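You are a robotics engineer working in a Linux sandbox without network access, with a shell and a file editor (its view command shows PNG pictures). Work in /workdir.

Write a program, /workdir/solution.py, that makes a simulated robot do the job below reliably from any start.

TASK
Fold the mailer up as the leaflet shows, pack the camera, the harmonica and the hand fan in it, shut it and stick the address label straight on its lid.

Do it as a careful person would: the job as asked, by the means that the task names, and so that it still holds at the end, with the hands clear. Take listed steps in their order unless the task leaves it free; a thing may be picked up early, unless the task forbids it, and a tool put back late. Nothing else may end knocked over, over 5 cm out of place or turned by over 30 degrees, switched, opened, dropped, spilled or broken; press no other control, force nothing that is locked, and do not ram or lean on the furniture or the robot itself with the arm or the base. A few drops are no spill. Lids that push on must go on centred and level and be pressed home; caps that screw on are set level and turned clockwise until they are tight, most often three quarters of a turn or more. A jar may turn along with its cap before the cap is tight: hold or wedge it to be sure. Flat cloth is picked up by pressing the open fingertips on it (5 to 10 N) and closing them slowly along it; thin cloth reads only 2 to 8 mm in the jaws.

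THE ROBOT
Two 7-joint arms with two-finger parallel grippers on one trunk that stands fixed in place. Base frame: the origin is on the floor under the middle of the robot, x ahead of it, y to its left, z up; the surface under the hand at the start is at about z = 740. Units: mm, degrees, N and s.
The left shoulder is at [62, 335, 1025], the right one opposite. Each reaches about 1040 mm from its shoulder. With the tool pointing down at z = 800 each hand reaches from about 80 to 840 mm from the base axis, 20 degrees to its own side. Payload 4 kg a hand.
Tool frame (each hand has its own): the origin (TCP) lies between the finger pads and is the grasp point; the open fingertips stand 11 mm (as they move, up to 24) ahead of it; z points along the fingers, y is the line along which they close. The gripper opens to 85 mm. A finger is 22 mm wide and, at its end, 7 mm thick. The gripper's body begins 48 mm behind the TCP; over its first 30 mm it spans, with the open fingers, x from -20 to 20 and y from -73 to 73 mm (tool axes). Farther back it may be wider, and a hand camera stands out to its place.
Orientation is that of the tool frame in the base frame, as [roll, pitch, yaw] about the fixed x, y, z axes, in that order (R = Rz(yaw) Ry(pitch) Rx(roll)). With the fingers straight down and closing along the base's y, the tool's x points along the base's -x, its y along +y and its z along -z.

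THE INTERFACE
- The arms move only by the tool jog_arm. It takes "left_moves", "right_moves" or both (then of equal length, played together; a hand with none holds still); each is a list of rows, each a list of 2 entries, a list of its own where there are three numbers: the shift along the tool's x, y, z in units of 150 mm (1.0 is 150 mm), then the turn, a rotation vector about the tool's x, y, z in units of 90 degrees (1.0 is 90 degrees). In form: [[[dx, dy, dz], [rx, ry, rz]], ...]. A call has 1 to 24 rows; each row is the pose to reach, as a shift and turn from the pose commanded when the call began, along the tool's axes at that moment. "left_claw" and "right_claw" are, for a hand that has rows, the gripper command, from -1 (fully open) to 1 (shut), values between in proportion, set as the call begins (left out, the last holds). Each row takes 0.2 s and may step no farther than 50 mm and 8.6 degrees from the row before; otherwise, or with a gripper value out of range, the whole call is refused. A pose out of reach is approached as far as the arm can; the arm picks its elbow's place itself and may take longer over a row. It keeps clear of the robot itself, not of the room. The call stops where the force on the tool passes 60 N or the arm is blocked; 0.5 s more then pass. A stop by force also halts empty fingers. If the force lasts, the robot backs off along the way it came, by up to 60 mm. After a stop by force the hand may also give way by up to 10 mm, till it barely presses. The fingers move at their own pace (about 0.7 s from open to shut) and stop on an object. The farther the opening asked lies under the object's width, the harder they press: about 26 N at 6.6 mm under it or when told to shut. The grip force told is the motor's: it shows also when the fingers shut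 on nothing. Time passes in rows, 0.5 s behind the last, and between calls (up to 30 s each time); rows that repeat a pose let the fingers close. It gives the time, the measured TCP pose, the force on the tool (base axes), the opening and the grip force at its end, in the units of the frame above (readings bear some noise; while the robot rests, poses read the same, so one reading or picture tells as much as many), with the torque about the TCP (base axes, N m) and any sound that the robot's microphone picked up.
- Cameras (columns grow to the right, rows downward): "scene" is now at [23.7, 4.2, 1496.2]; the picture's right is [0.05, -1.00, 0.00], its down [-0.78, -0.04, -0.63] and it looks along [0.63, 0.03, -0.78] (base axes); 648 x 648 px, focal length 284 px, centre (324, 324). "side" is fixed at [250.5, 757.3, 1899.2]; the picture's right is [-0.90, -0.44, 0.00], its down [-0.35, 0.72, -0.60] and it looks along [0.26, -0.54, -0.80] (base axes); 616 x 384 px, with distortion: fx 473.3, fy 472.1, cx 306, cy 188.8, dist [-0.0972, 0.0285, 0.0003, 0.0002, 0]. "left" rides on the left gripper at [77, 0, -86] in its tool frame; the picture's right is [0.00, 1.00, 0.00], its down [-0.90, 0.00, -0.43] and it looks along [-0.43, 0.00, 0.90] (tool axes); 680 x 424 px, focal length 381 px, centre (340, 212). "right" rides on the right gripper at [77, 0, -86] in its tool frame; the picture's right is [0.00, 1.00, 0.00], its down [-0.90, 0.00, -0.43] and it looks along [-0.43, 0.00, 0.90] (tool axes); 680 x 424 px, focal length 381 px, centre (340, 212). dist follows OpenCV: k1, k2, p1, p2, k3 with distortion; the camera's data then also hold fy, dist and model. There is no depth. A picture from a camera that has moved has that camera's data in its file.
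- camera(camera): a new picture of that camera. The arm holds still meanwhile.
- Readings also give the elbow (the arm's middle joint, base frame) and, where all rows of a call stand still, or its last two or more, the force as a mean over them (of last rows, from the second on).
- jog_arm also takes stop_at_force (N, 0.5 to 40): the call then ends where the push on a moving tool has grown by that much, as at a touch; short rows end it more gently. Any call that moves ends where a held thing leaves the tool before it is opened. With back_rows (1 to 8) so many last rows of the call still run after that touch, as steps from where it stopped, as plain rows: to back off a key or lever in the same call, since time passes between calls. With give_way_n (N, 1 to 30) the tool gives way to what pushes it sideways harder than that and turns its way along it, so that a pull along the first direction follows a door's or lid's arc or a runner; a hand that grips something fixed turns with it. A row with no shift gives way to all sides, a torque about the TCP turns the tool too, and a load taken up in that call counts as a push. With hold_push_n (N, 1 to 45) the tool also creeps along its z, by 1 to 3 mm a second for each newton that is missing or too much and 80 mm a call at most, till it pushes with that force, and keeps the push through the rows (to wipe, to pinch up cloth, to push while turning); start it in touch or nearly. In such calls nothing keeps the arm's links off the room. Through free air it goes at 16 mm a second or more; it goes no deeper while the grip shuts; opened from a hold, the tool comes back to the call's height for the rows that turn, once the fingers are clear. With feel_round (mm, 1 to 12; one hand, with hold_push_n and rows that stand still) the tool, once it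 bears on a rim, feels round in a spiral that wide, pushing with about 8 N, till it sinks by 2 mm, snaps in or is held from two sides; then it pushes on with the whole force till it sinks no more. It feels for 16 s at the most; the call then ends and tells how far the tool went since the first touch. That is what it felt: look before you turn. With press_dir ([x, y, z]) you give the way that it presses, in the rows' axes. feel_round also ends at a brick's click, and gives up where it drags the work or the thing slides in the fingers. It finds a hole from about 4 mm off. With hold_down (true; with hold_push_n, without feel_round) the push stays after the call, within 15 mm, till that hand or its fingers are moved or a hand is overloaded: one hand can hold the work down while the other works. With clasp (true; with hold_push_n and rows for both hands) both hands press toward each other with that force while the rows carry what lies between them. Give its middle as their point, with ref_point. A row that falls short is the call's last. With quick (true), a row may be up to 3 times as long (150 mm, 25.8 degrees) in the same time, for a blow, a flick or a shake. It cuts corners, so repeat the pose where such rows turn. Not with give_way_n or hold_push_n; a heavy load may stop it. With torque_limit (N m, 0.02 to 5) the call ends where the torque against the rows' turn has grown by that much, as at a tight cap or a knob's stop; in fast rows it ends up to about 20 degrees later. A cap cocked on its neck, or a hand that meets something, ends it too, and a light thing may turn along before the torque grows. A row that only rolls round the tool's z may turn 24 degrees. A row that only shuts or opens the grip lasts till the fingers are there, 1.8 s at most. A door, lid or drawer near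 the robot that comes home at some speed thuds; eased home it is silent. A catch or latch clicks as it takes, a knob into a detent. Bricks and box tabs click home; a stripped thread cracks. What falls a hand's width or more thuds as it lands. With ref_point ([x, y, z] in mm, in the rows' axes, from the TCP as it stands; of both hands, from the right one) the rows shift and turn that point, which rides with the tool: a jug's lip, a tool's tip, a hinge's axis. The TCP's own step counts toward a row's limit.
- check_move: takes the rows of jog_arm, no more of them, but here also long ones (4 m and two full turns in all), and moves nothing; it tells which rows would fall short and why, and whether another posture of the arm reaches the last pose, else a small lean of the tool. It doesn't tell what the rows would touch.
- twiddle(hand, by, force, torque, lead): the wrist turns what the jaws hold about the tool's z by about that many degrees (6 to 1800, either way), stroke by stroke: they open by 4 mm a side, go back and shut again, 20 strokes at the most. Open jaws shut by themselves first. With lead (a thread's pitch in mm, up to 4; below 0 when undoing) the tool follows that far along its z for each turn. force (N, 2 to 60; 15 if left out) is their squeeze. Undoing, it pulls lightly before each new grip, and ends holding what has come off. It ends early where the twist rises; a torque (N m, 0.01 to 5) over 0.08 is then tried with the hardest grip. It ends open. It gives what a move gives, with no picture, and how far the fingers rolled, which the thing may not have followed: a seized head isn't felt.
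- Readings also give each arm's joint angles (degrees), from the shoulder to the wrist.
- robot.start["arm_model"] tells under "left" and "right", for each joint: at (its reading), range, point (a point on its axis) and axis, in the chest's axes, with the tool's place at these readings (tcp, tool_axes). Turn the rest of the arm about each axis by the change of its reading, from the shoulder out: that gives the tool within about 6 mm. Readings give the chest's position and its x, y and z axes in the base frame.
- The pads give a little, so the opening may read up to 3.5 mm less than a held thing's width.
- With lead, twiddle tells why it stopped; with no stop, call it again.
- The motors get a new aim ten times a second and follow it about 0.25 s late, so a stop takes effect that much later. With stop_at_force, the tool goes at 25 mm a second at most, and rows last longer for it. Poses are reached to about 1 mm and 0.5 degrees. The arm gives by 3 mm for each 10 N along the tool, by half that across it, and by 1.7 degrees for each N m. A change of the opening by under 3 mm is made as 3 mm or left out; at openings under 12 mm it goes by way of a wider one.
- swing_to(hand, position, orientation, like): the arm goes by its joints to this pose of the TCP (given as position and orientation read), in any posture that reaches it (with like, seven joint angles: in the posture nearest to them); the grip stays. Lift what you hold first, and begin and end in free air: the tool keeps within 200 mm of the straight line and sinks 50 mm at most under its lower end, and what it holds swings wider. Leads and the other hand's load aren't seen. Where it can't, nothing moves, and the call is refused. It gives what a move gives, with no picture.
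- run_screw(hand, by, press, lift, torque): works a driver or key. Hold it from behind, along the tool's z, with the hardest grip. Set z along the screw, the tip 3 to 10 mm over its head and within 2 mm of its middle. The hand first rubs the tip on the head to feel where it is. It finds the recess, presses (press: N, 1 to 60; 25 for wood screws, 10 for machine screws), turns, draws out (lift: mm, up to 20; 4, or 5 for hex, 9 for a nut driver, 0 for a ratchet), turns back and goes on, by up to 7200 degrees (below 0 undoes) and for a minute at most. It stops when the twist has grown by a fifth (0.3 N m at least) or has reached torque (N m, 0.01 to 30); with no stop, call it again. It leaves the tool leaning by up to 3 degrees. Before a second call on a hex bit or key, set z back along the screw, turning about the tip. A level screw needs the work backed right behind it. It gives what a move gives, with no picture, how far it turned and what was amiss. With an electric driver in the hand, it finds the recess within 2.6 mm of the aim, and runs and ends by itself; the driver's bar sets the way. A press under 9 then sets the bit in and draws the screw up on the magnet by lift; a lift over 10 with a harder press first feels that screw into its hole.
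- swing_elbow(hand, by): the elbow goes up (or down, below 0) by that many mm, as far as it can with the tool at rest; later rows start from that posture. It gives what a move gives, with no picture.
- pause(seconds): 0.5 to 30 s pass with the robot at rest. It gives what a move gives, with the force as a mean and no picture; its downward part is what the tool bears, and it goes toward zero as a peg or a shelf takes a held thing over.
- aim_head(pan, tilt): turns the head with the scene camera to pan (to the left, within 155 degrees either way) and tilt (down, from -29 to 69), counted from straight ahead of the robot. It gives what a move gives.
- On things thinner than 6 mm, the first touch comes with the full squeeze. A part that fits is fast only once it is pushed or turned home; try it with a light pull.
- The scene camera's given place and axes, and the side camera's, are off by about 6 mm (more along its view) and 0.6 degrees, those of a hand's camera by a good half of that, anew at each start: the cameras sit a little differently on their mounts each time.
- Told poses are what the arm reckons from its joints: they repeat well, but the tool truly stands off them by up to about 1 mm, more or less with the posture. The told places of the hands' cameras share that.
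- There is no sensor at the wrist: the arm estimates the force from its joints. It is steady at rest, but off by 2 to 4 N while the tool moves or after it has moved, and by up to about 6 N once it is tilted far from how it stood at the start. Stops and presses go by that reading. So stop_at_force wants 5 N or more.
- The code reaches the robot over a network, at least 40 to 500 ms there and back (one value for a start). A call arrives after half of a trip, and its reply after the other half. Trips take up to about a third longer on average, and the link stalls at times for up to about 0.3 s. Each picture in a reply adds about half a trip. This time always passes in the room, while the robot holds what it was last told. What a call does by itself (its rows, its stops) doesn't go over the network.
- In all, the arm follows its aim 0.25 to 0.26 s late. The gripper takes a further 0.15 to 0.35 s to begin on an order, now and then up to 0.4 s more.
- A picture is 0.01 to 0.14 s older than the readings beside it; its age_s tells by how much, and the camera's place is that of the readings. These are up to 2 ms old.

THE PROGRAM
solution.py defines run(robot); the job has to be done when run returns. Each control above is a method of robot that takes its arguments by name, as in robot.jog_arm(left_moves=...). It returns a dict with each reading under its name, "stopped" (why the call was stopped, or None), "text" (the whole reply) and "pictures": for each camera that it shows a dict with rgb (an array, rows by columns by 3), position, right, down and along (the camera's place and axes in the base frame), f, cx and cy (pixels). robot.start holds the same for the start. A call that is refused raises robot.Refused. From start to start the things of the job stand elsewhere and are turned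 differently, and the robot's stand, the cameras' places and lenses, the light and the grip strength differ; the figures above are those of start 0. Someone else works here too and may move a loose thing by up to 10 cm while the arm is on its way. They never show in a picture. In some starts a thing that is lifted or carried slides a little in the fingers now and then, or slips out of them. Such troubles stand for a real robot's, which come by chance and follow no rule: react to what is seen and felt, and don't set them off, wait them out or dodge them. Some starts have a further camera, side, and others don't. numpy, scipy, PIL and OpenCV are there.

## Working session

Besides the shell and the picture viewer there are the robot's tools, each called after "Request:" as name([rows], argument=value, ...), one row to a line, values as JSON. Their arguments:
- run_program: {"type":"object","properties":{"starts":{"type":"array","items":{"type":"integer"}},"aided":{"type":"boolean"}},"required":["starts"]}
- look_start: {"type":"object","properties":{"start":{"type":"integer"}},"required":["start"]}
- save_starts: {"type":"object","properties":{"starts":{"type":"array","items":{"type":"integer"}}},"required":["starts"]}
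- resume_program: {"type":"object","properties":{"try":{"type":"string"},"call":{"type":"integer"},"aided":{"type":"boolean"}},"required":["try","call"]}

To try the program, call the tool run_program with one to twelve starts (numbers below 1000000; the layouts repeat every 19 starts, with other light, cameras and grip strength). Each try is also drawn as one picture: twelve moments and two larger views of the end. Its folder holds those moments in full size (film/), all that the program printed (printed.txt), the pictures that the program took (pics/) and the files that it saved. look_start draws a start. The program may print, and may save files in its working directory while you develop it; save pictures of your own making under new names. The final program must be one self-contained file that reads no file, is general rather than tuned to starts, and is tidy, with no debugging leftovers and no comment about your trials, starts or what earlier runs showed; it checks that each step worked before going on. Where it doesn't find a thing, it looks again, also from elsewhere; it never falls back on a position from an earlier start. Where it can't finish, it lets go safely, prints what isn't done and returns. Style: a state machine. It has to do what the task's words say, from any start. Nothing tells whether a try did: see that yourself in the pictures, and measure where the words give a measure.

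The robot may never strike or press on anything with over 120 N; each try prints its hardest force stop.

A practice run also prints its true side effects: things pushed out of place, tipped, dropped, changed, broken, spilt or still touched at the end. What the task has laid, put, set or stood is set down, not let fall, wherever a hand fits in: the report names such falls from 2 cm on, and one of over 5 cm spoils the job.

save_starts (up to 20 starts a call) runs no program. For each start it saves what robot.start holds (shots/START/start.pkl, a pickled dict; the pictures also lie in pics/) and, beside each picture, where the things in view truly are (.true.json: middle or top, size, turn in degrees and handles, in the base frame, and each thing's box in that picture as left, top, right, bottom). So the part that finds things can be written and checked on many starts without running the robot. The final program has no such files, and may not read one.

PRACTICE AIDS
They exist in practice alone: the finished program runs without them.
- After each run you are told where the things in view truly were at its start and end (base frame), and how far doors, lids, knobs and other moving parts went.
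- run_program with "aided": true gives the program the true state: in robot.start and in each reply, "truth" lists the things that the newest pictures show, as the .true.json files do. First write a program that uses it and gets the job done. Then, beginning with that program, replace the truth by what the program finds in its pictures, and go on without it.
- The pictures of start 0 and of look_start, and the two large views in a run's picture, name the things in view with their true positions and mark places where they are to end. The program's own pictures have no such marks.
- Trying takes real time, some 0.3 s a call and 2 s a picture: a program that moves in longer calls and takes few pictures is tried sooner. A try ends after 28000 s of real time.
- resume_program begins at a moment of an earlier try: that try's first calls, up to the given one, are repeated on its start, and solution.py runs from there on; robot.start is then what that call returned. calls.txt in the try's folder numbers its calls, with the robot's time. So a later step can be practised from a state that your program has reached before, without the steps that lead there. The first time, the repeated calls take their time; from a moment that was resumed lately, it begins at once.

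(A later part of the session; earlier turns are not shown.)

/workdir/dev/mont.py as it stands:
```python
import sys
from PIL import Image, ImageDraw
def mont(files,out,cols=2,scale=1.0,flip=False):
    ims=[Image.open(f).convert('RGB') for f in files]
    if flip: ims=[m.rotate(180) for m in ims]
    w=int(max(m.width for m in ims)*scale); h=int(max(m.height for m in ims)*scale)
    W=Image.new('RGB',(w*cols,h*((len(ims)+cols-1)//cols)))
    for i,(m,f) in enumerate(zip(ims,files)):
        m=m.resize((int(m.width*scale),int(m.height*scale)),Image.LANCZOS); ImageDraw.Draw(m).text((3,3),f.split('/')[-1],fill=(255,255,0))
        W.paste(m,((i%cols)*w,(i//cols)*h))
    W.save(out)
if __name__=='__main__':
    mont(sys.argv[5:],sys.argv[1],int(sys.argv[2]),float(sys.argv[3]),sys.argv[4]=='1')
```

```bash
cd /workdir; cat src/c_eyes.py
```

```text
# ---------------------------------------------------------------------------------------------------- seeing

CAMERAS = ("scene", "left", "right")
# The map of the table that pictures are laid on: the size of a cell, the first cell's place, and cells along x and y.
CELL, MAP_CORNER, MAP_SIZE = 4.0, np.array([100.0, -760.0]), (250, 380)
# Hues in and near the box, as the logarithms of green over red and of blue over green, less those of the table.
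HUES = {"table": (0, 0), "card": (-0.49, -0.33), "shade": (-0.8, -0.5),
        "steel": (-0.33, -0.14), "red": (-1.3, 0), "wood": (-0.55, -0.22)}


def ramp(values, low, high):
    return np.clip((values - low) / (high - low), 0, 1).astype(np.float32)


def sample(layer, pixels):
    """A layer's values at an array of pixels; nothing (NaN) outside of it."""
    pixels = pixels.astype(np.float32)
    return cv2.remap(layer, pixels[..., 0], pixels[..., 1], cv2.INTER_LINEAR, borderValue=math.nan)


def cover(shape, parts):
    """The mask that convex parts cover, each given by its corners in pixels."""
    mask = np.zeros(shape, np.float32)
    for corners in filter(len, parts):
        cv2.fillConvexPoly(mask, cv2.convexHull(np.rint(np.clip(corners, -9e3, 9e3) * 16).astype(np.int32)), 1, shift=4)
    return mask


def map_cells(points):
    """The places of points on the map, as column and row."""
    return ((points[..., :2] - MAP_CORNER) / CELL)[..., ::-1]


def map_points(height):
    rows, columns = np.indices(MAP_SIZE)
    return np.dstack([MAP_CORNER[0] + CELL * rows, MAP_CORNER[1] + CELL * columns, np.full(MAP_SIZE, TABLE + height)])


def best_match(evidence, shape, yaws, rim):
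    """The score and place of a shape that covers the most evidence on the map, with the least of it round about."""
    best = (-math.inf, None)
    half = int((np.linalg.norm(np.vstack(shape({"x": 0, "y": 0, "yaw": 0}))[:, :2], axis=1).max() + rim) / CELL) + 2
    padded = cv2.copyMakeBorder(np.nan_to_num(evidence), *[half] * 4, cv2.BORDER_CONSTANT, value=0)
    for yaw in yaws:
        parts = shape({"x": 0, "y": 0, "yaw": yaw})
        inner = cover((2 * half + 1,) * 2, [part[:, 1::-1] / CELL + half for part in parts])
        ring = cv2.dilate(inner, cv2.getStructuringElement(cv2.MORPH_ELLIPSE, (2 * int(rim / CELL) + 1,) * 2)) - inner
        scores = cv2.matchTemplate(padded, inner / inner.sum() - ring / ring.sum(), cv2.TM_CCORR) / 2
        _, score, _, (column, row) = cv2.minMaxLoc(scores)
        if score > best[0]:
            best = score, {"x": MAP_CORNER[0] + CELL * row, "y": MAP_CORNER[1] + CELL * column, "yaw": float(yaw)}
    return best


class View:
    """A picture, sorted by colour into layers from 0 to 1."""

    def __init__(self, camera, picture):
        self.camera = camera
        self.position = np.array(picture["position"], float)
        self.axes = np.column_stack([picture[name] for name in ("right", "down", "along")])
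        self.focal, self.centre = picture["f"], np.array([picture["cx"], picture["cy"]]) - 0.5
        rgb = cv2.GaussianBlur(np.asarray(picture["rgb"], np.float32), (0, 0), 0.7) + 4
        green, blue = np.log(rgb[..., 1] / rgb[..., 0]), np.log(rgb[..., 2] / rgb[..., 1])
        teal = (green > 0.14) & (np.abs(blue) < 0.22)
        tint = (np.median(green[teal]), np.median(blue[teal])) if teal.mean() > 0.02 else (0.27, -0.06)
        green, blue = green - tint[0], blue - tint[1]
        self.size, self.brightness, self.hue = green.shape, rgb[..., 1], np.dstack([green, blue])
        self.table = ramp(green, -0.27, -0.03) * ramp(blue, 0.35, 0.2)
        self.card = ramp(green, -0.28, -0.38) * ramp(blue, -0.08, -0.18)
        self.white = ramp(green, -0.08, -0.2) * ramp(blue, -0.2, -0.08) * ramp(rgb.min(axis=2), 70, 130)
        self.other = np.maximum(1 - self.table, self.white)
        # For each kind of thing, a layer that falls across its rim and one that confirms it just within.
        self.rims = {"card": (ramp(green, 0, -0.44), self.card),
                     "item": (self.other, self.other),
                     "label": (self.white, self.white),
                     "label on card": (1 - self.card, 1 - self.card)}

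    def over_table(self):
        """The pixels that have the table top for their background."""
        lit = np.uint8((self.table > 0.9) & (self.brightness > 0.6 * np.median(self.brightness[self.table > 0.9])))
        return cover(self.size, [np.argwhere(cv2.erode(lit, np.ones((9, 9))))[:, ::-1]])

    def made_of(self, *stuffs):
        """The lit pixels whose hue is nearest to that of one of these stuffs."""
        hue = cv2.GaussianBlur(self.hue, (0, 0), 1.2)
        nearest = np.argmin([np.linalg.norm(hue - other, axis=2) for other in HUES.values()], axis=0)
        return np.isin(list(HUES), stuffs)[nearest] & (self.brightness > 20)

    def hide(self, mask):
        """Keeps the masked pixels from being taken for an item."""
        self.other[mask > 0] = math.nan

    def project(self, points, mounts):
        error = np.array([mounts[self.camera, k] for k in range(6)])
        seen = ((points - self.position) @ self.axes - error[:3]) @ turn(error[3:])
        return self.centre + self.focal * seen[..., :2] / np.maximum(seen[..., 2:], 1.0)

    def rim_points(self, parts):
        """Points along the outline of convex parts in pixels: weights on the parts' corners, and outward normals."""
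        pixels, weights, normals, start = np.vstack(parts), [], [], 0
        for corners in parts:
            hull = start + cv2.convexHull(corners.astype(np.float32), returnPoints=False)[:, 0]
            start += len(corners)
            for a, b in zip(hull, np.roll(hull, -1)):
                along = pixels[b] - pixels[a]
                count = min(60, int(np.linalg.norm(along) / 4))
                for share in (np.arange(count) + 0.5) / max(count, 1):
                    weights.append(np.zeros(len(pixels)))
                    weights[-1][[a, b]] = 1 - share, share
                    normals.append(np.array([along[1], -along[0]]) / np.linalg.norm(along))
        weights, normals = np.reshape(weights, (-1, len(pixels))), np.reshape(normals, (-1, 2))
        if not len(weights):
            return weights, normals
        beyond = (weights @ pixels)[:, None] + normals[:, None] * [[2.0], [4.5]]
        free = sample(cover(self.size, parts), beyond).max(axis=1) < 0.5
        return weights[free], normals[free]

    def rim_gaps(self, kind, points, normals, reach):
        """How many pixels outside of each point a rim of that kind is seen; NaN where there is none."""
        offsets = np.arange(-int(reach) - 4, int(reach) + 5.0)
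        probes = points[:, None] + normals[:, None] * offsets[:, None]
        falling, within = (sliding_window_view(sample(layer, probes), 9, axis=1) for layer in self.rims[kind])
        high, low = falling[..., 1:3].mean(axis=2), falling[..., 6:8].mean(axis=2)
        usable = (high - low > 0.55) & (low < 0.25) & (within[..., :3].max(axis=2) > 0.6)
        merit = np.where(usable, falling[..., 3] - falling[..., 5] - 0.4 * np.abs(offsets[4:-4]) / reach, -9)
        pick = np.arange(len(points)), merit.argmax(axis=1)
        contrast = np.maximum(high - low, 0.1)
        shares = np.clip((falling[pick][:, 2:7] - low[pick][:, None]) / contrast[pick][:, None], 0, 1)
        return np.where(usable[pick], offsets[4:-4][pick[1]] + shares.sum(axis=1) - 2.5, math.nan)


class Eyes:
    """Takes pictures and fits shapes to them. A thing is a dict of the values that its shape depends on."""

    def __init__(self, arms):
        self.arms = arms
        self.mounts = {(camera, k): 0.0 for camera in CAMERAS for k in range(6)}

    def view(self, camera):
        view = View(camera, self.arms.call("camera", camera=camera)["pictures"][camera])
        for side in HAND:
            if HAND[side] == camera:
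                view.hide(self.silhouette(view, finger_shape(self.arms.pose(side), self.arms.opening(side))))
        return view

    def silhouette(self, view, parts):
        return cover(view.size, [view.project(part, self.mounts) for part in parts])

    def on_map(self, view, layer, height):
        return sample(layer, view.project(map_points(height), self.mounts))

    def fit(self, views, kind, shape, thing, spreads, reaches=(14, 9, 6, 4, 3, 3)):
        """Adjusts the values named in spreads till the shape's outline lies on the rims in the views.

        Gives the thing and the share of its outline that was found. The cameras' mounts may be among the values."""
        values, names = {**self.mounts, **thing}, list(spreads)
        first = np.array([values[name] for name in names], float)
        prior = np.diag([spreads[name] ** -2.0 for name in names])
        now, found = first.copy(), 0.0
        for reach in reaches:
            values.update(zip(names, now))
            parts = shape(values)
            trials = [{**values, name: values[name] + 0.05} for name in names]
            moved = [np.vstack(parts if name in self.mounts else shape(trial)) for name, trial in zip(names, trials)]
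            matrix, vector, hits = prior.copy(), prior @ (first - now), [0.0]
            for view in views:
                projected = [view.project(part, values) for part in parts]
                weights, normals = view.rim_points(projected)
                if not len(weights):
                    continue
                pixels = np.vstack(projected)
                scale = view.focal / np.linalg.norm(np.vstack(parts).mean(axis=0) - view.position)
                gaps = view.rim_gaps(kind, weights @ pixels, normals, reach * scale + 1)
                seen, noise = np.isfinite(gaps), math.hypot(0.5, scale)
                slopes = np.array([(weights @ (view.project(corners, trial) - pixels) * normals).sum(axis=1) / 0.05
                                   for corners, trial in zip(moved, trials)])[:, seen]
                trust = 1 / (1 + (gaps[seen] / (noise * reach / 3)) ** 2) / noise ** 2
                matrix += slopes * trust @ slopes.T
                vector += slopes * trust @ gaps[seen]
                hits += list(np.abs(gaps) < 2 * noise)
            now += np.linalg.solve(matrix, vector)
            found = float(np.mean(hits))
        values.update(zip(names, now))
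        self.mounts = {name: values[name] for name in self.mounts}
        return {name: values[name] for name in thing}, found

    def find_blank(self, view):
        """The flat mailer, or None."""
        flat = dict.fromkeys(FOLDS, 0.0)
        evidence = self.on_map(view, 2 * view.card - 1, 0)
        score, place = best_match(evidence, lambda thing: mailer_shape({**flat, **thing}), range(-180, 180, 4), 24)
        if score < 0.5:
            return None
        return self.fit([view], "card", mailer_shape, {**flat, **place}, {"x": 10, "y": 10, "yaw": 4})[0]

    def bare_table(self, view, parts):
        """The cells of the map where the table is bare, or would be without these parts."""
        table = np.nan_to_num(self.on_map(view, view.table, 0)) > 0.5
        top = cover(MAP_SIZE, [np.argwhere(cv2.erode(np.uint8(table), np.ones((5, 5))))[:, ::-1]]) > 0
        hidden = self.on_map(view, cv2.dilate(self.silhouette(view, parts), np.ones((7, 7))), 0) > 0
        return table | hidden & top

    def find_label(self, view):
        """The label on its feeder, or None. All of it is white but for its print and a band along its far edge."""
        white = np.nan_to_num(self.on_map(view, view.white, FEEDER_TOP))
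        evidence = 2 * cv2.morphologyEx(white, cv2.MORPH_CLOSE, np.ones((7, 7))) - 1
        plain = cuboid(LABEL[0] - 20, LABEL[1], 0, 0) - [10, 0, 0]
        score, place = best_match(evidence, lambda thing: [Frame.of(thing).place(plain)], range(-75, 76, 3), 20)
        if score < 0.7:
            return None
        shape = block_shape(*LABEL, FEEDER_TOP, FEEDER_TOP)
        return self.fit([view], "label", shape, place, {"x": 8, "y": 8, "yaw": 4}, (8, 6, 4, 3, 3))[0]

    def likeness(self, view, item):
        """Up to 1: how well the item covers something that has bare table at its sides and beyond its ends."""
        length, width = item["length"], item["width"]
        sizes = ((length + 10, width + 14), (length + 32, width / 2), (length, width + 36))
        blocks = [item_shape(item)] + [block_shape(*size, 0, item["height"])(item) for size in sizes]
        body, margin, ends, sides = (self.silhouette(view, block) > 0 for block in blocks)
        parts = [np.nan_to_num(view.other[mask], nan=0.2) for mask in (body, ends & ~margin, sides & ~margin)]
        return float(np.dot([part.sum() / max(1, len(part)) for part in parts], [1, -1, -1]))

    def stays(self, view, item):
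        """Whether an item still fits its place, and better than the places a little along its length."""
        here, *nearby = (self.likeness(view, shifted(item, Frame.of(item).way((u, 0, 0)))) for u in (0, -20, 20))
        return here > max(0.45, *nearby)

    def match_item(self, view, name, rough):
        """The likeness and the place of the item that fits best at a rough place and is in full view."""
        matches, spreads = [(0.0, None)], {"x": 8, "y": 8, "yaw": 6}
        for size in ITEMS[name]:
            item = self.fit([view], "item", item_shape, {**rough, **size, "floor": 0}, spreads, (10, 6, 4, 3, 3))[0]
            corners = view.project(item_shape({**item, "length": item["length"] + 32})[0], self.mounts)
            if corners.min() >= 0 and np.all(corners < view.size[::-1]):
                matches.append((self.likeness(view, item), item))
        return max(matches, key=lambda match: match[0])

    def find_item(self, view, name, expected=None, least=0.76):
        """An item lying on the table, or None. Less evidence will do at the place where it is expected."""
        if expected:
            likeness, item = self.match_item(view, name, expected)
            if likeness > 0.6 and apart(item, expected, 180) < 15:
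                return item
        length, width, foot, height, _ = ITEMS[name][0].values()
        evidence = np.nan_to_num(self.on_map(view, 2 * view.other - 1, (foot + height) / 2))
        matches = [(least, None)]
        for _ in range(4):
            score, rough = best_match(evidence, block_shape(length + 6, width + 6, 0, 0), range(-90, 90, 6), 14)
            if score < 0.35:
                break
            matches.append(self.match_item(view, name, rough))
            evidence *= 1 - cover(MAP_SIZE, [map_cells(block_shape(length + 20, width + 20, 0, 0)(rough)[0])])
        return max(matches, key=lambda match: match[0])[1]

    def find_fallen(self, view, name, area, floor, yaw, others):
        """An item that lies in an area at a height, turned by about that yaw, or None. Its near end may be in shade."""
        size = ITEMS[name][0]
        half = np.array([size["length"], size["width"]]) / 2
        clear = cv2.dilate(self.silhouette(view, others), np.ones((13, 13))) == 0
        layer = view.made_of("steel", "red") & clear | view.made_of("wood") & (clear | (floor > CARD))
        seen = np.nan_to_num(self.on_map(view, cv2.blur(np.float32(layer), (5, 5)), floor + size["height"]))
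        seen *= cover(MAP_SIZE, [map_cells(area)])
        score, place = best_match(2 * seen - 1, block_shape(*2 * half, 0, 0), yaw + np.arange(-45, 46, 3), 10)
        if score < 0.22:
            return None
        cells = Frame.of(place).local(map_points(0)[seen > 0.5])[:, :2]
        along, across = cells[np.all(np.abs(cells) < half + 6, axis=1)].T
        x, y, _ = Frame.of(place).place((along.max() + CELL / 2 - half[0], across.mean(), 0))
        return {**place, **size, "x": x, "y": y, "floor": floor}

    def calibrate(self, views, mailer):
        """Finds how the cameras sit on their mounts, from views of the flat mailer, and gives its true place."""
        spreads = {name: 4.0 if name[1] < 3 else 0.4 for name in self.mounts}
        spreads.update({name: 1.7 * spread for name, spread in spreads.items() if name[0] == "scene"})
        spreads.update(x=30, y=30, yaw=5)
        return self.fit(views, "card", mailer_shape, mailer, spreads, (30, 24, 18, 12, 8, 5, 4, 3, 3))

    def follow(self, views, mailer, worked):
        """The mailer's place and angles now. The creases that were worked are searched over their whole range."""
        evidence = [(view.card - view.table) * view.over_table() for view in views]
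        areas = [(np.linalg.norm(Frame.of(mailer).origin - view.position) / view.focal) ** 2 for view in views]

        def merit(trial):
            parts = mailer_shape(trial)
            seen = sum(area * (layer * self.silhouette(view, parts)).sum()
                       for view, layer, area in zip(views, evidence, areas))
            return seen / len(views) - 4 * sum(abs(trial[name] - mailer[name]) for name in worked)

        best = mailer
        for size in (16, 8, 4):
            for name in worked:
                angles = [best[name], *range(-60 if name in ("lid", "flap") else 0, 125, 8)]
                best = max(({**best, name: angle} for angle in angles), key=merit)
            for _ in range(8):
                steps = [("x", size), ("y", size), ("yaw", size / 2)]
                trials = [best] + [{**best, name: best[name] + sign * step} for name, step in steps for sign in (-1, 1)]
                best = max(trials, key=merit)
                if best is trials[0]:
                    break
        spreads = {"x": 10, "y": 10, "yaw": 5, **{name: 3 if name in worked else 0.7 for name in FOLDS}}
        return self.fit(views, "card", mailer_shape, best, spreads)
```

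```bash
cd /workdir; cat src/a_base.py src/b_arms.py
```

```text
"""Folds a mailer, packs three things in it, shuts it and labels it. Units are mm, degrees, N and s."""
import math
import re
from collections import Counter
from contextlib import suppress
from functools import partial

import cv2
import numpy as np
from numpy.lib.stride_tricks import sliding_window_view
from scipy.spatial.transform import Rotation

TABLE = 740.0
LEFT, RIGHT = 1, -1
HAND = {LEFT: "left", RIGHT: "right"}
DOWN = np.diag([-1.0, 1.0, -1.0])
UP = np.array([0.0, 0.0, 1.0])
UPPER_ARM, WRIST_TO_TCP = 420.0, 309.5


class Trouble(Exception):
    """A step did not work out."""


class OutOfReach(Trouble):
    """An arm stayed short of its pose."""


# ---------------------------------------------------------------------------------------------------- geometry

def sin(degrees):
    return math.sin(math.radians(degrees))


def cos(degrees):
    return math.cos(math.radians(degrees))


def azimuth(vector):
    return math.degrees(math.atan2(vector[1], vector[0]))


def wrap(degrees, period=360.0):
    return (degrees + period / 2) % period - period / 2


def turn(vector):
    """Rotation matrix of a rotation vector."""
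    return cv2.Rodrigues(np.radians(np.array(vector, float)))[0]


def spin_between(axes, other):
    return Rotation.from_matrix(axes.T @ other).as_rotvec(degrees=True)


def attitude(yaw, lean=0.0, toward=0.0):
    """Fingers down and turned by yaw, then the wrist leant toward an azimuth."""
    return turn([-lean * sin(toward), lean * cos(toward), 0]) @ turn([0, 0, yaw]) @ DOWN


def split_attitude(axes, side):
    """Yaw, within the range of that arm's wrist, and the lean as a rotation vector."""
    back = -axes[:, 2]
    across = math.hypot(back[0], back[1])
    tilt = np.array([-back[1], back[0], 0]) * math.degrees(math.atan2(across, back[2])) / max(across, 1e-9)
    yaw = azimuth((turn(-tilt) @ axes @ DOWN)[:, 0])
    return side * ((side * yaw + 45) % 360 - 45), tilt


def tip_reach(opening):
    """How far the fingertips stand ahead of the TCP."""
    return math.sqrt(57.5 ** 2 - (opening / 2 - 5.7) ** 2) - 33


def backed(pose, distance):
    """A tool pose drawn back along its fingers."""
    return pose[0] - distance * pose[1][:, 2], pose[1]


def raised(pose, height):
    return pose[0] + height * UP, pose[1]


def cuboid(length, width, low, high):
    return np.array([(a * length / 2, b * width / 2, z) for a in (-1, 1) for b in (-1, 1) for z in (low, high)])


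TIP = (0.0, 0.0, tip_reach(0))
# Where a hand's camera sits and the way it looks, in the tool's frame.
LENS, SIGHT = np.array([77.0, 0.0, -86.0]), np.array([-0.43, 0.0, 0.9])


def apart(thing, other, period=360):
    """How far two places lie apart, with a degree counting as a millimetre."""
    return math.hypot(thing["x"] - other["x"], thing["y"] - other["y"], wrap(thing["yaw"] - other["yaw"], period))


def shifted(thing, vector):
    return {**thing, "x": thing["x"] + vector[0], "y": thing["y"] + vector[1]}


class Frame:
    """Axes on the table: u ahead, v to the left (to the right when mirrored), z up."""

    def __init__(self, x, y, yaw, side=LEFT):
        self.origin = np.array([x, y, TABLE])
        self.yaw = yaw
        self.side = side
        self.axes = turn([0, 0, yaw])

    @classmethod
    def of(cls, thing, side=LEFT):
        return cls(thing["x"], thing["y"], thing["yaw"], side)

    def mirrored(self, side):
        return Frame(self.origin[0], self.origin[1], self.yaw, side)

    def way(self, vectors):
        return (np.asarray(vectors, float) * [1, self.side, 1]) @ self.axes.T

    def place(self, points):
        return self.origin + self.way(points)

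    def local(self, points):
        return (np.asarray(points) - self.origin) @ self.axes * [1, self.side, 1]

    def pose(self, point, yaw=0.0, lean=0.0, toward=0.0, ref=TIP):
        """The tool pose that puts the tool's point ref on the given point."""
        axes = self.axes @ attitude(self.side * yaw, lean, self.side * toward)
        return self.place(point) - axes @ [ref[0], self.side * ref[1], ref[2]], axes

    def pinch(self, tip, to_wrist, to_camera):
        """The tool pose with the shut fingertips at a point, given the ways to the wrist and to the camera."""
        z, x = -self.way(to_wrist), self.way(to_camera)
        return self.place(tip) - TIP[2] * z, np.column_stack([x, np.cross(z, x), z])

    def touch(self, spot, yaw, lean=0.0, toward=0.0, gap=0.0):
        """The tool pose in which the shut fingertips touch a face, given as a point and its normal."""
        point, normal = spot
        across = np.abs(normal @ attitude(yaw, lean, toward))[:2] @ [11.0, 7.3]
        return self.pose(point + normal * (across + gap), yaw, lean, toward)

    def swung(self, pose, point, vector):
        """A tool pose turned about a point, by a rotation vector in these axes."""
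        spin, pivot = turn(self.side * self.way(vector)), self.place(point)
        return pivot + spin @ (pose[0] - pivot), spin @ pose[1]


ROOM = Frame(0, 0, 0)


def carried(pose, place, goal):
    """A tool pose that goes along as a thing moves from one place to another."""
    place, goal = Frame.of(place), Frame.of(goal)
    return goal.place(place.local(pose[0])), goal.axes @ place.axes.T @ pose[1]


# ---------------------------------------------------------------------------------------------------- the things
# The mailer's frame lies in the middle of its base, with u toward the lid. Paired panels are given for the left side.

CARD = 3.0
# Each panel's parent, the sheet axis (0 is u, 1 is v) that crosses its crease, and the crease's place on that axis.
CREASES = {
    "front": ("base", 0, -64.0), "back": ("base", 0, 64.0), "lid": ("back", 0, 133.0), "flap": ("lid", 0, 257.3),
    "front_ear": ("front", 1, 100.0), "back_ear": ("back", 1, 100.0), "wing": ("lid", 1, 92.4),
    "outer": ("base", 1, 103.2), "top": ("outer", 1, 172.3), "inner": ("top", 1, 179.2),
}
OUTLINES = {
    "base": [(-64, 103.2), (64, 103.2)],
    "front": [(-132, 100), (-64, 100)],
    "back": [(64, 100), (133, 100)],
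    "lid": [(133, 92.4), (257.3, 92.4)],
    "flap": [(257.3, 87.5), (300, 87.5), (310, 84.8), (317.3, 77.5), (320, 67.5)],
    "front_ear": [(-67, 100), (-131, 100), (-128.5, 136), (-115, 160.3), (-67, 160.3)],
    "back_ear": [(67, 100), (131, 100), (128.5, 136), (115, 160.3), (67, 160.3)],
    "wing": [(135, 92.4), (137, 101), (142, 113), (149, 122.5), (160, 133.5), (188.5, 152.4), (230, 152.4),
             (251, 92.4)],
    "outer": [(-66, 103.2), (66, 103.2), (66, 172.3), (-66, 172.3)],
    "top": [(-60, 172.3), (60, 172.3), (60, 179.2), (-60, 179.2)],
    "inner": [(-60, 179.2), (60, 179.2), (60, 246), (-60, 246)],
}
PAIRED = [panel for panel, crease in CREASES.items() if crease[1] == 1]
# A crease's angle is kept under its panel's name, or under (name, side) where the panel is paired.
FOLDS = [panel for panel in CREASES if panel not in PAIRED] + [(panel, side) for panel in PAIRED for side in HAND]

# The ways that each item can lie. It stands out against the table from its foot up (the camera's sides mirror the
# table), and its taper is the share by which it widens from its middle to its end.
ITEMS = {
    "camera": [{"length": 90, "width": 53, "foot": 14, "height": 15, "taper": 0.0}],
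    "harmonica": [{"length": 100, "width": 28, "foot": 0, "height": 19, "taper": 0.0},
                  {"length": 100, "width": 19, "foot": 0, "height": 28, "taper": 0.0}],
    "hand fan": [{"length": 160, "width": 20, "foot": 0, "height": 17, "taper": 0.33},
                 {"length": 160, "width": 20, "foot": 0, "height": 17, "taper": -0.33},
                 {"length": 160, "width": 17, "foot": 0, "height": 21, "taper": 0.0}],
}
LABEL = (90, 100)
FEEDER_TOP = 75.0
LID_TOP = 72.0


def folded(panel, points, angles):
    """Where points of the flat sheet get to when the creases are bent by these angles."""
    points = np.array(points, float)
    while panel != "base":
        parent, axis, place = CREASES[panel]
        bend = angles.get(panel, 0.0) * np.sign(place)
        pivot = np.eye(3)[axis] * place + UP * CARD / 2
        points = (points - pivot) @ turn([bend, 0, 0] if axis else [0, -bend, 0]).T + pivot
        panel = parent
    return points


def outside(panel, u, v, **angles):
    """A point on a panel's outer face, and the normal there."""
    point, behind = folded(panel, [(u, v, 0.0), (u, v, 1.0)], angles)
    return point, point - behind


def mailer_shape(mailer):
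    """The corners of each panel, in the base frame."""
    parts = []
    for panel, outline in OUTLINES.items():
        across = (1,) if panel in PAIRED else (1, -1)
        corners = [(u, sign * v, z) for u, v in outline for sign in across for z in (0, CARD)]
        for side in HAND if panel in PAIRED else [LEFT]:
            angles = {name: mailer[(name, side) if name in PAIRED else name] for name in CREASES}
            parts.append(Frame.of(mailer, side).place(folded(panel, corners, angles)))
    return parts


def block_shape(length, width, low, high):
    return lambda thing: [Frame.of(thing).place(cuboid(length, width, low, high))]


def item_shape(item):
    corners = cuboid(item["length"], item["width"], item["foot"], item["height"])
    corners[:, 1] *= 1 + item["taper"] * np.sign(corners[:, 0])
    return [Frame.of(item).place(corners + item["floor"] * UP)]


def item_shapes(items, but=None):
    return [item_shape(item)[0] for name, item in items.items() if name != but]


def label_shape(label):
    """The label on the lid; of one that is still held, the far part that lies flat."""
    corners = cuboid(label["flat"], LABEL[1], LID_TOP, LID_TOP) + [(LABEL[0] - label["flat"]) / 2, 0, 0]
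    return [Frame.of(label).place(corners)]


def finger_shape(hand, opening):
    """Roughly, the two fingers of a tool pose."""
    tip, inner = tip_reach(opening), opening / 2
    slices = ((tip + 3, 14, inner - 2, inner + 11), (tip - 36, 16, inner - 4, inner + 26), (-50, 23, 0, 78))
    return [hand[0] + np.array([(a * x, b * y, z) for z, x, *ys in pair for y in ys for a in (-1, 1)]) @ hand[1].T
            for b in (-1, 1) for pair in (slices[:2], slices[1:])]


# ---------------------------------------------------------------------------------------------------- moving

EASY_JOINTS = [-60.0, 40.0, -85.0, 88.0, 30.0, 85.0, 135.0]


def aside(side, lean=0):
    """Where a hand is clear of the table and of the head's view; the more it leans, the farther ahead."""
    return ROOM.mirrored(side).pose((440 + 5.5 * lean, 470, 300 + lean), 25, lean, 180)


class Arms:
    """Moves the two hands, named by their side, through poses (position, axes) in the base frame."""

    def __init__(self, robot):
        self.robot = robot
        self.reading = robot.start
        self.aim = {side: self.pose(side) for side in HAND}
        self.clicks = 0

    def read(self, side, what):
        return np.array(self.reading[f"{HAND[side]}_{what}"], float)

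    def pose(self, side):
        axes = Rotation.from_euler("xyz", self.read(side, "orientation"), degrees=True).as_matrix()
        return self.read(side, "position"), axes

    def force(self, side):
        return self.read(side, "contact_force")

    def opening(self, side):
        return float(self.read(side, "grip_width"))

    def call(self, control, **arguments):
        try:
            reply = getattr(self.robot, control)(**arguments)
        except self.robot.Refused as refusal:
            self.aim = {side: self.pose(side) for side in HAND}
            raise Trouble(f"{control} was refused: {refusal}") from refusal
        self.reading = {**self.reading, **reply}
        self.clicks += " ".join(re.findall(r"heard:.*", reply["text"])).count("click")
        return reply

    def steps(self, side, way, step, swing):
        poses = []
        start, axes = self.aim[side]
        for goal, goal_axes in way:
            spin = spin_between(axes, goal_axes)
            count = max(1, math.ceil(max(np.linalg.norm(goal - start) / step, np.linalg.norm(spin) / swing) - 1e-6))
            poses += [(start + (goal - start) * i / count, axes @ turn(spin * i / count)) for i in range(1, count + 1)]
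            start, axes = goal, goal_axes
        return poses

    def rows(self, side, poses):
        start, axes = self.aim[side]
        return [[((p - start) @ axes / 150).tolist(), (spin_between(axes, r) / 90).tolist()] for p, r in poses]

    def move(self, ways, grips=None, step=45.0, swing=8.4, carrying=False, **options):
        """Plays each hand's poses, together, and tells whether a touch that was asked for ended them early."""
        grips = dict(grips or {})
        ways = {side: ways.get(side) or [self.aim[side]] for side in {*ways, *grips}}
        setbacks = 0
        while ways:
            if setbacks > 3:
                raise OutOfReach("a hand could not reach its pose")
            paths = {side: self.steps(side, way, step, swing) for side, way in ways.items()}
            length = min(24, max(map(len, paths.values())))
            order = {HAND[side] + "_moves": self.rows(side, (path + path[-1:] * length)[:length])
                     for side, path in paths.items()}
            order.update({HAND[side] + "_claw": max(-1.0, 1 - width / 42.5) for side, width in grips.items()})
            grips = {}
            stopped = self.call("jog_arm", **order, **options)["stopped"]
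            if stopped:
                ways = {side: [aim] for side, aim in self.aim.items()}
                self.aim = {side: self.pose(side) for side in HAND}
                if "left the tool" in stopped and not carrying:
                    row = int(re.search(r"row (\d+)", stopped + " row 1").group(1))
                    ways.update({side: path[row - 1:] or path[-1:] for side, path in paths.items()})
                    setbacks += 1
                    continue
                if "stop_at_force" in options and "left the tool" not in stopped:
                    return True
                raise Trouble(stopped)
            self.aim.update({side: path[:length][-1] for side, path in paths.items()})
            short = [side for side in paths if self.fell_short(side)]
            self.aim.update({side: self.pose(side) for side in short})
            setbacks += bool(short)
            ways = {side: path[length:] or path[-1:] for side, path in paths.items() if path[length:] or side in short}
        return False

    def fell_short(self, side):
        (position, axes), (aim, aim_axes) = self.pose(side), self.aim[side]
        load = np.linalg.norm(self.force(side))
        twist = np.linalg.norm(spin_between(axes, aim_axes))
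        return np.linalg.norm(position - aim) > 5 + 0.8 * load or twist > 3 + 0.15 * load

    def go(self, side, *poses, grip=None, **options):
        return self.move({side: list(poses)}, {} if grip is None else {side: grip}, **options)

    def grip(self, side, width):
        self.go(side, grip=width)
        return self.opening(side)

    def back_off(self, side, distance, **options):
        self.go(side, backed(self.aim[side], distance), **options)

    def shift(self, side, vector, **options):
        self.go(side, (self.aim[side][0] + vector, self.aim[side][1]), **options)

    def lift(self, side, height, **options):
        self.shift(side, height * UP, **options)

    def route(self, side, goal, height):
        """Up to a height over the table, across while turning, and down to the goal."""
        start, axes = self.aim[side]
        a, b = (np.array([p[0], p[1], max(p[2], TABLE + height)]) for p in (start, goal[0]))
        (yaw_a, tilt_a), (yaw_b, tilt_b) = split_attitude(axes, side), split_attitude(goal[1], side)
        spin = math.hypot(yaw_b - yaw_a, np.linalg.norm(tilt_b - tilt_a))
        count = max(1, math.ceil(max(np.linalg.norm(b - a) / 44, spin / 8)))
        way = [(a + (b - a) * k, turn(tilt_a + (tilt_b - tilt_a) * k) @ attitude(yaw_a + (yaw_b - yaw_a) * k))
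               for k in np.linspace(0, 1, count + 1)]
        return way + [goal]

    def travel(self, goals, height, grips=None, **options):
        self.move({side: self.route(side, goal, height) for side, goal in goals.items()}, grips, **options)

    def unwind(self, side):
        """Takes a hand aside and swings its arm, where it can, into the posture that leaves the wrist the most room."""
        with suppress(OutOfReach):
            self.travel({side: aside(side)}, 300)
        for position, axes in (aside(side, lean) for lean in (0, 30, 55)):
            angles = Rotation.from_matrix(axes).as_euler("xyz", degrees=True).tolist()
            with suppress(Trouble):
                self.call("swing_to", hand=HAND[side], position=position.tolist(), orientation=angles, like=EASY_JOINTS)
                break
        self.aim[side] = self.pose(side)
        self.travel({side: aside(side)}, 300)

    def wound_up(self, side):
        """Whether an arm whose hand points down and ahead has its shoulder or wrist turned the long way round."""
        return min(self.read(side, "joint angles")[[1, 5, 6]]) < 0

    def wait(self, seconds):
        self.call("pause", seconds=seconds)
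```

```bash
cd /workdir; cat src/d_poses.py; cat dev/drop.sh; cat dev/x.py; cat dev/b.py; ls runs/131_start2016/pics | grep png | head -60 | tr '\n' ' '
```

```text
# ---------------------------------------------------------------------------------------------------- poses
# Each takes the mailer's frame, mirrored for the right hand.

def pinch_front(box, v, angle, depth=27, lean=0):
    """Fingers on both faces of the front wall, which stands at an angle."""
    return box.swung(box.pose((-64, v, 69 - depth), 90, lean, 90), (-64, v, CARD / 2), (0, angle - 90, 0))


def under_front(box, angle, radius, lean, opening=38, up=0, height=0):
    """The open hand's near finger against the front wall's underside, so far up from its tip."""
    point = outside("front", -64 - radius, 35, front=angle)[0]
    return box.pose(point + height * UP, 90, lean, 180, (0, opening / 2, tip_reach(opening) - up))


def behind_lid(box, angle, v=99):
    """Fingertips under the lid's wing, with the back wall at an angle."""
    radius, lean, toward = (np.interp(angle, [17, 40, 60, 90, 112, 140], row) for row in (
        [130, 130, 126, 120, 120, 120], [74, 76, 72, 60, 52, 40], [90, 82, 72, 65, 60, 60]))
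    return box.touch(outside("back", 64 + radius, v, back=angle), 90, lean, toward)


def behind_front(box, angle, radius=57):
    spot = outside("front", -64 - radius, 35, front=angle)
    return box.touch(spot, 270, np.interp(angle, [70, 150], [20, 15]), 180)


def behind_front_ear(box, angle):
    spot = outside("front_ear", -102, 144, front=90, front_ear=angle)
    return box.touch(spot, 0, np.interp(angle, [-50, 60], [0, 15]), 90)


def behind_back_ear(box, wall, angle, gap=0):
    """Fingertips behind the ear of the back wall, which stands at an angle and gives way a little."""
    spot = outside("back_ear", 100, 144, back=wall - np.interp(angle, [0, 40], [0, 6]), back_ear=angle)
    return box.touch(spot, 0, 55, np.interp(angle, [60, 150], [88, 112]), gap)


def behind_side(box, angle, yaw=90):
    """Fingertips behind the three panels of a side wall, which stand in line at an angle."""
    spot = outside("inner", -20 * angle / 90, 225, outer=angle)
    lean, toward = np.interp(angle, [35, 55, 90], [56, 58, 30]), np.interp(angle, [40, 90], [90, 105])
    poses = [box.touch(spot, yaw, lean, toward - swerve) for swerve in range(21)]
    return next((pose for pose in poses if arm_span(box.side, pose) > 260), poses[-1])


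def pinch_lid(box, depth=26, **angles):
    """Fingers on both faces of the lid's upper corner."""
    way = np.array([cos(55), sin(55), 0])
    tip = np.array([254, 90, CARD / 2]) - depth * way
    tip, wrist, camera = folded("lid", [tip, tip + way, tip + [way[1], -way[0], 0]], angles)
    return box.pinch(tip, wrist - tip, camera - tip)


def pinch_flap(box, lid, flap=0, depth=28):
    """Fingers on both faces of the tuck flap, with the back wall upright."""
    way = np.array([cos(25), sin(25), 0])
    tip = np.array([320 - depth, 35, CARD / 2])
    angles = {"back": 90, "lid": lid, "flap": flap}
    tip, wrist, camera = folded("flap", [tip, tip + way, tip + [way[1], -way[0], 0]], angles)
    return box.pinch(tip, wrist - tip, camera - tip)


def pinch_tab(frame, point, slope, slant):
    """Fingers on both faces of the label's near edge, which slopes up toward the robot.

    At a slant of 90 they lie along that edge, from the left; at 180 they come straight at it."""
    to_tab, to_left = np.array([-cos(slope), 0, sin(slope)]), np.array([0.0, 1.0, 0.0])
    return frame.pinch(point, sin(slant) * to_left - cos(slant) * to_tab, sin(slant) * to_tab + cos(slant) * to_left)


def wrist_of(pose):
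    return backed(pose, WRIST_TO_TCP)[0]


def shoulder_of(side):
    return np.array([62.0, 335.0 * side, 1025.0])


def arm_span(side, pose):
    return np.linalg.norm(wrist_of(pose) - shoulder_of(side))


def over(side, point, yaw, ref, reach=700):
    """The tool's point ref at a point on the table, with the fingers leaning as little as the arm's reach asks for."""
    toward = azimuth(shoulder_of(side) - ROOM.place(point))

    def awkward(lean):
        pose = ROOM.pose(point, yaw, lean, toward, ref)
        span, from_raised_elbow = arm_span(side, pose), arm_span(side, raised(pose, -UPPER_ARM))
        return max(0, span - reach) + max(0, 265 - span) + max(0, 385 - from_raised_elbow) + 0.1 * abs(lean)
    return ROOM.pose(point, yaw, min(range(-24, 45), key=awkward), toward, ref)


def watching(side, point, yaw, distance):
    """That hand's camera looking straight at a point."""
    return over(side, point, yaw, LENS + distance * SIGHT)


def wide_of(item):
    """The opening with which the fingers come down round an item."""
    return min(85, item["width"] + 38)


def gripping_yaw(item):
    return wrap(item["yaw"] + 85, 180) - 85


def gripping(item, yaw):
    """The right hand's pose with its fingertips at both sides of an item, just off what it lies on."""
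    pose = over(RIGHT, (item["x"], item["y"], 50), yaw, (0, 0, tip_reach(item["width"])), 717)
    return raised(pose, item["floor"] + 3 - 50 + np.abs(pose[1][2, :2]) @ [11, item["width"] / 2])


def peeling_angles(feeder):
    """The slant of the fingers on the label, and the steepest slope to lift it at, that suit the left arm."""
    def cramped(angles):
        slant, steepest = angles
        poses = [pinch_tab(feeder, (-37, 24, FEEDER_TOP), 0, slant),
                 pinch_tab(feeder, (2, 24, FEEDER_TOP + 115), steepest, slant)]
        spans = [arm_span(LEFT, pose) for pose in poses]
        bend = math.degrees(math.acos((wrist_of(poses[0]) - shoulder_of(LEFT)) @ poses[0][1][:, 2] / spans[0]))
        hooked = bend + 0.11 * spans[0] - 195
        return max(0, max(spans) - 700) + max(0, 300 - min(spans)) + max(0, hooked) + 0.1 * (slant - steepest)
    return min(((slant, steepest) for slant in range(100, 150, 4) for steepest in range(60, 91, 5)), key=cramped)


# ---------------------------------------------------------------------------------------------------- planning

# Where the left hand goes lower than the feeder's top while the box is folded, in the mailer's frame.
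LOW_HAND = [(-122, 135), (-49, 272), (-13, 300), (0, 307), (132, 298), (147, 205), (119, 130)]
# Where the right hand goes lower than an item's top.
LOWEST_HAND = [(150, -165), (150, -235), (226, -235), (226, -165)]


def along_outline(corners, spacing=20):
    corners = np.array(corners, float)[:, :2]
    ends = zip(corners, np.roll(corners, -1, axis=0))
    return np.pad(np.vstack([np.linspace(a, b, 2 + int(math.dist(a, b) / spacing)) for a, b in ends]), ((0, 0), (0, 1)))


def along_rectangle(length, width, spacing=20):
    return along_outline(cuboid(length, width, 0, 0)[[0, 2, 6, 4]], spacing)


def room_map(free):
    """How far each cell of the map lies inside the free area; negative outside of it."""
    within, without = (cv2.distanceTransform(np.uint8(mask), cv2.DIST_L2, 5) for mask in (free, ~free))
    return CELL * np.clip(within - without, -250, 250)


def least_room(room, points):
    return np.nan_to_num(sample(room, map_cells(points)[None])).min()


def room_by(thing, length, width, points, shift=0):
    """How far points keep from a thing's footprint, whose middle may lie ahead of the thing's place."""
    gaps = np.abs(Frame.of(thing).local(points)[:, :2] - [shift, 0]) - [length / 2, width / 2]
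    return np.min(np.linalg.norm(np.maximum(gaps, 0), axis=1) + np.minimum(gaps.max(axis=1), 0))


def room_by_feeder(label, points):
    return room_by(label, 140, 120, points, shift=27)


def sheet_points():
    """Points round the panels that stay on the table while the mailer is slid by its front wall."""
    half = np.vstack([along_outline(OUTLINES[panel]) for panel in ("flap", "wing", "back_ear", "outer", "inner")])
    return np.vstack([half, half * [1, -1, 1]])


def sliding_way(mailer, spot):
    shares = np.linspace(1, 0.1, 7)
    return [{name: mailer[name] + share * (spot[name] - mailer[name]) for name in spot} for share in shares]


def in_the_way(items, mailer, spot):
    """The names of the items that the mailer would meet on its way to a spot, or the hand that lifts its lid there."""
    sheet = sheet_points()
    swept = np.vstack([Frame.of(place).place(sheet) for place in sliding_way(mailer, spot)])
    swept = np.vstack([swept, Frame.of(spot).place(along_outline(LOWEST_HAND))])
    return [name for name, item in items.items() if room_by(item, item["length"], item["width"], swept) < 6]


def sliding_hand(mailer):
    return RIGHT if mailer["yaw"] > 30 else LEFT


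def choose_spot(bare, mailer, label, items):
    """The place to fold the mailer on: room for the sheet and its way there, and both wrists within reach."""
    table_room, sheet, low_hand = room_map(bare), sheet_points(), along_outline(LOW_HAND)
    left, right, sliding = ROOM, ROOM.mirrored(RIGHT), ROOM.mirrored(sliding_hand(mailer))
    poses = [(LEFT, pinch_front(left, 35, 68)), (RIGHT, behind_front(right, 50, 62)),
             (RIGHT, backed(behind_lid(right, 17), 85)), (RIGHT, behind_lid(right, 48, 200)),
             (RIGHT, behind_lid(right, 142)), (RIGHT, pinch_lid(right, -25, back=60)),
             (RIGHT, pinch_lid(right, back=90, lid=-41))]
    poses += [(sliding.side, pinch_front(sliding, 35, angle)) for angle in (68, 132)]
    poses += [(box.side, behind_back_ear(box, 65, angle)) for box in (left, right) for angle in (0, 150)]
    poses += [(box.side, behind_front_ear(box, angle)) for box in (left, right) for angle in (-60, 0)]
    wrists, shoulders = ROOM.local([wrist_of(pose) for _, pose in poses]), [shoulder_of(side) for side, _ in poses]

    def room(place):
        return least_room(table_room, Frame.of(place).place(sheet))

    def cost(spot):
        spans = np.linalg.norm(Frame.of(spot).place(wrists) - shoulders, axis=1)
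        total = 2 * max(0, spans.max() - 710) + 2 * max(0, 265 - spans.min()) + 3 * max(0, 14 - room(spot))
        total += 0.3 * max(0, 16 - room_by_feeder(label, Frame.of(spot).place(low_hand))) ** 2
        return total + 0.06 * math.hypot(spot["x"] - 455, spot["y"]) + 0.4 * abs(spot["yaw"])

    def way_cost(spot):
        squeeze = min(6, room(mailer)) - min(map(room, sliding_way(mailer, spot)))
        return 3 * max(0, squeeze) + 7 * len(in_the_way(items, mailer, spot))

    spots = [{"x": float(x), "y": float(y), "yaw": float(yaw)}
             for x in range(390, 521, 6) for y in range(-170, 71, 10) for yaw in range(-30, 16, 5)]
    return min(sorted(spots, key=cost)[:400], key=lambda spot: cost(spot) + way_cost(spot))


def free_place(bare, mailer, spot, items, name):
    """The nearest place for an item that is clear of the other items and of the mailer's way."""
    parts = [part for place in [mailer, *sliding_way(mailer, spot)] for part in mailer_shape({**mailer, **place})]
    parts += [*item_shapes(items, but=name), Frame.of(spot).place(along_outline(LOWEST_HAND))]
    room = room_map(bare & (cover(MAP_SIZE, [map_cells(part) for part in parts]) == 0))
    points = map_points(0)[..., :2]
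    costs = np.linalg.norm(points - [items[name]["x"], items[name]["y"]], axis=2)
    costs += 20 * np.maximum(0, items[name]["length"] / 2 + 35 - room) + 20 * np.maximum(0, points[..., 0] - 700)
    return points[np.unravel_index(costs.argmin(), MAP_SIZE)]


def way_out(bare, mailer, item):
    """The shortest shift over bare table after which the hand fits round an item; None if it does now."""
    standing = [map_cells(part) for part in mailer_shape(mailer) if part[:, 2].max() > TABLE + 40]
    room, frame = np.minimum(room_map(bare), room_map(cover(MAP_SIZE, standing) == 0) - 40), Frame.of(item)
    body = frame.place(along_rectangle(item["length"], item["width"], 6))
    fingers = frame.place(along_rectangle(26, wide_of(item) + 16, 6))

    def cost(shift):
        squeeze = min(6, least_room(room, body)) - min(least_room(room, body + shift * k / 4) for k in range(1, 5))
        return np.linalg.norm(shift) + 10 * max(0, 16 - least_room(room, fingers + shift)) + 20 * max(0, squeeze)

    if least_room(room, fingers) > 3:
        return None
    shifts = (frame.way((u, v, 0)) for u in range(-70, 71, 10) for v in range(-50, 51, 10))
    return min(filter(np.any, shifts), key=cost)


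def closing_spot(spot, label):
    """The place to pack and shut the box on: straight ahead of the robot, as far as the feeder allows."""
    outline = along_rectangle(180, 216)
    spots = [{"x": max(462.0, spot["x"] - 15), "y": float(y), "yaw": 0.0} for y in range(10, -61, -10)]
    return next((spot for spot in spots if room_by_feeder(label, Frame.of(spot).place(outline)) > 25), spots[-1])


#!/bin/bash
# dev/drop.sh RUN "state" "DROPS dict" [stop]
cd /workdir; cp dev/drops.py dev/x.py; echo "DROPS=$3" >> dev/x.py
python3 dev/b.py $1 "$2" x=x stop="${4:-fold the right wing}"
_drag=Job.drag
def _d(self,item,shift):
    FAILS.append('drag %d %d by %s'%(item['x'],item['y'],np.round(shift[:2]))); _drag(self,item,shift)
Job.drag=_d
"""python3 dev/b.py [run[,run...] state-prefix [nth]] [stop=state]  : dev build"""
import sys,glob,pickle,base64,zlib,os,json
a=[x for x in sys.argv[1:] if '=' not in x]; o=dict(x.split('=') for x in sys.argv[1:] if '=' in x)
src='\n'.join(open(f).read().rstrip('\n')+'\n\n' for f in sorted(glob.glob('/workdir/src/*.py'))).rstrip('\n')+'\n'
if a==['final']: open('/workdir/solution.py','w').write(src); sys.exit()
extra=''
if a:
    all_=[]
    for r in a[0].split(','):
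        d=(glob.glob(f'/workdir/runs/{r}') or sorted(glob.glob(f'/workdir/runs/{r}*')))[0]
        C=[c for c in (pickle.load(open(f,'rb')) for f in sorted(glob.glob(d+'/ck_*.pkl'))) if c['state'].startswith(a[1])]
        c=C[int(a[2]) if len(a)>2 else 0]; print('resume',os.path.basename(d),'call',c['calls'],c['state'])
        c['t']=next((e['t'] for e in map(json.loads,open(d+'/log.jsonl')) if e['n']==c['calls'] and 't' in e),0)
        all_.append(c)
    extra+='RESUME=%r\n'%base64.b64encode(zlib.compress(pickle.dumps(all_)))
extra+='TRIES=%s\n'%o.get('tries',4)
if o.get('tries')=='1': extra+='Job.recover=lambda s,f:None\n'
if 'stop' in o: extra+='STOP=%r\n'%o['stop']
if 'x' in o: extra+=open('/workdir/dev/'+o['x']+'.py').read()+'\n'
open('/workdir/solution.py','w').write(src+open('/workdir/dev/hooks.py').read()+'\n'+extra+open('/workdir/dev/hooks2.py').read())
000_left.png 000_right.png 000_scene.png 000_side.png 008_scene.png 011_left.png 012_right.png 015_left.png 016_right.png 018_right.png 022_scene.png 044_scene.png 045_right.png 059_scene.png 068_scene.png 077_scene.png 078_left.png 079_right.png 084_scene.png 098_scene.png 099_left.png 100_right.png 118_scene.png 119_right.png 123_scene.png 124_left.png 125_right.png 142_scene.png 143_left.png 154_scene.png 155_left.png 159_scene.png 160_left.png 161_right.png 176_scene.png 177_right.png 190_scene.png 191_left.png 214_scene.png 215_left.png 224_scene.png 225_right.png 245_scene.png 246_right.png 251_scene.png 252_left.png 253_right.png 264_scene.png 265_left.png 266_right.png 268_right.png 270_right.png 282_scene.png 283_left.png 284_right.png 286_right.png 288_right.png 300_scene.png 301_left.png 302_right.png 
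```

```bash
cd /workdir; python3 dev/mont.py v/a.png 2 0.9 0 runs/131_start2016/pics/291_right.png runs/131_start2016/pics/300_right.png runs/131_start2016/pics/302_right.png runs/131_start2016/pics/289_right.png; ls runs/131_start2016/pics | grep -E "^(28|29|30)" 
```

```text
282_scene.json
282_scene.png
283_left.json
283_left.png
284_right.json
284_right.png
286_right.json
286_right.png
288_right.json
288_right.png
300_scene.json
300_scene.png
301_left.json
301_left.png
302_right.json
302_right.png
304_right.json
304_right.png
306_right.json
306_right.pngTraceback (most recent call last):
  File "/workdir/dev/mont.py", line 13, in <module>
    mont(sys.argv[5:],sys.argv[1],int(sys.argv[2]),float(sys.argv[3]),sys.argv[4]=='1')
    ~~~~^^^^^^^^^^^^^^^^^^^^^^^^^^^^^^^^^^^^^^^^^^^^^^^^^^^^^^^^^^^^^^^^^^^^^^^^^^^^^^^
  File "/workdir/dev/mont.py", line 4, in mont
    ims=[Image.open(f).convert('RGB') for f in files]
         ~~~~~~~~~~^^^
    fp = builtins.open(filename, "rb")
FileNotFoundError: [Errno 2] No such file or directory: 'runs/131_start2016/pics/291_right.png'
```

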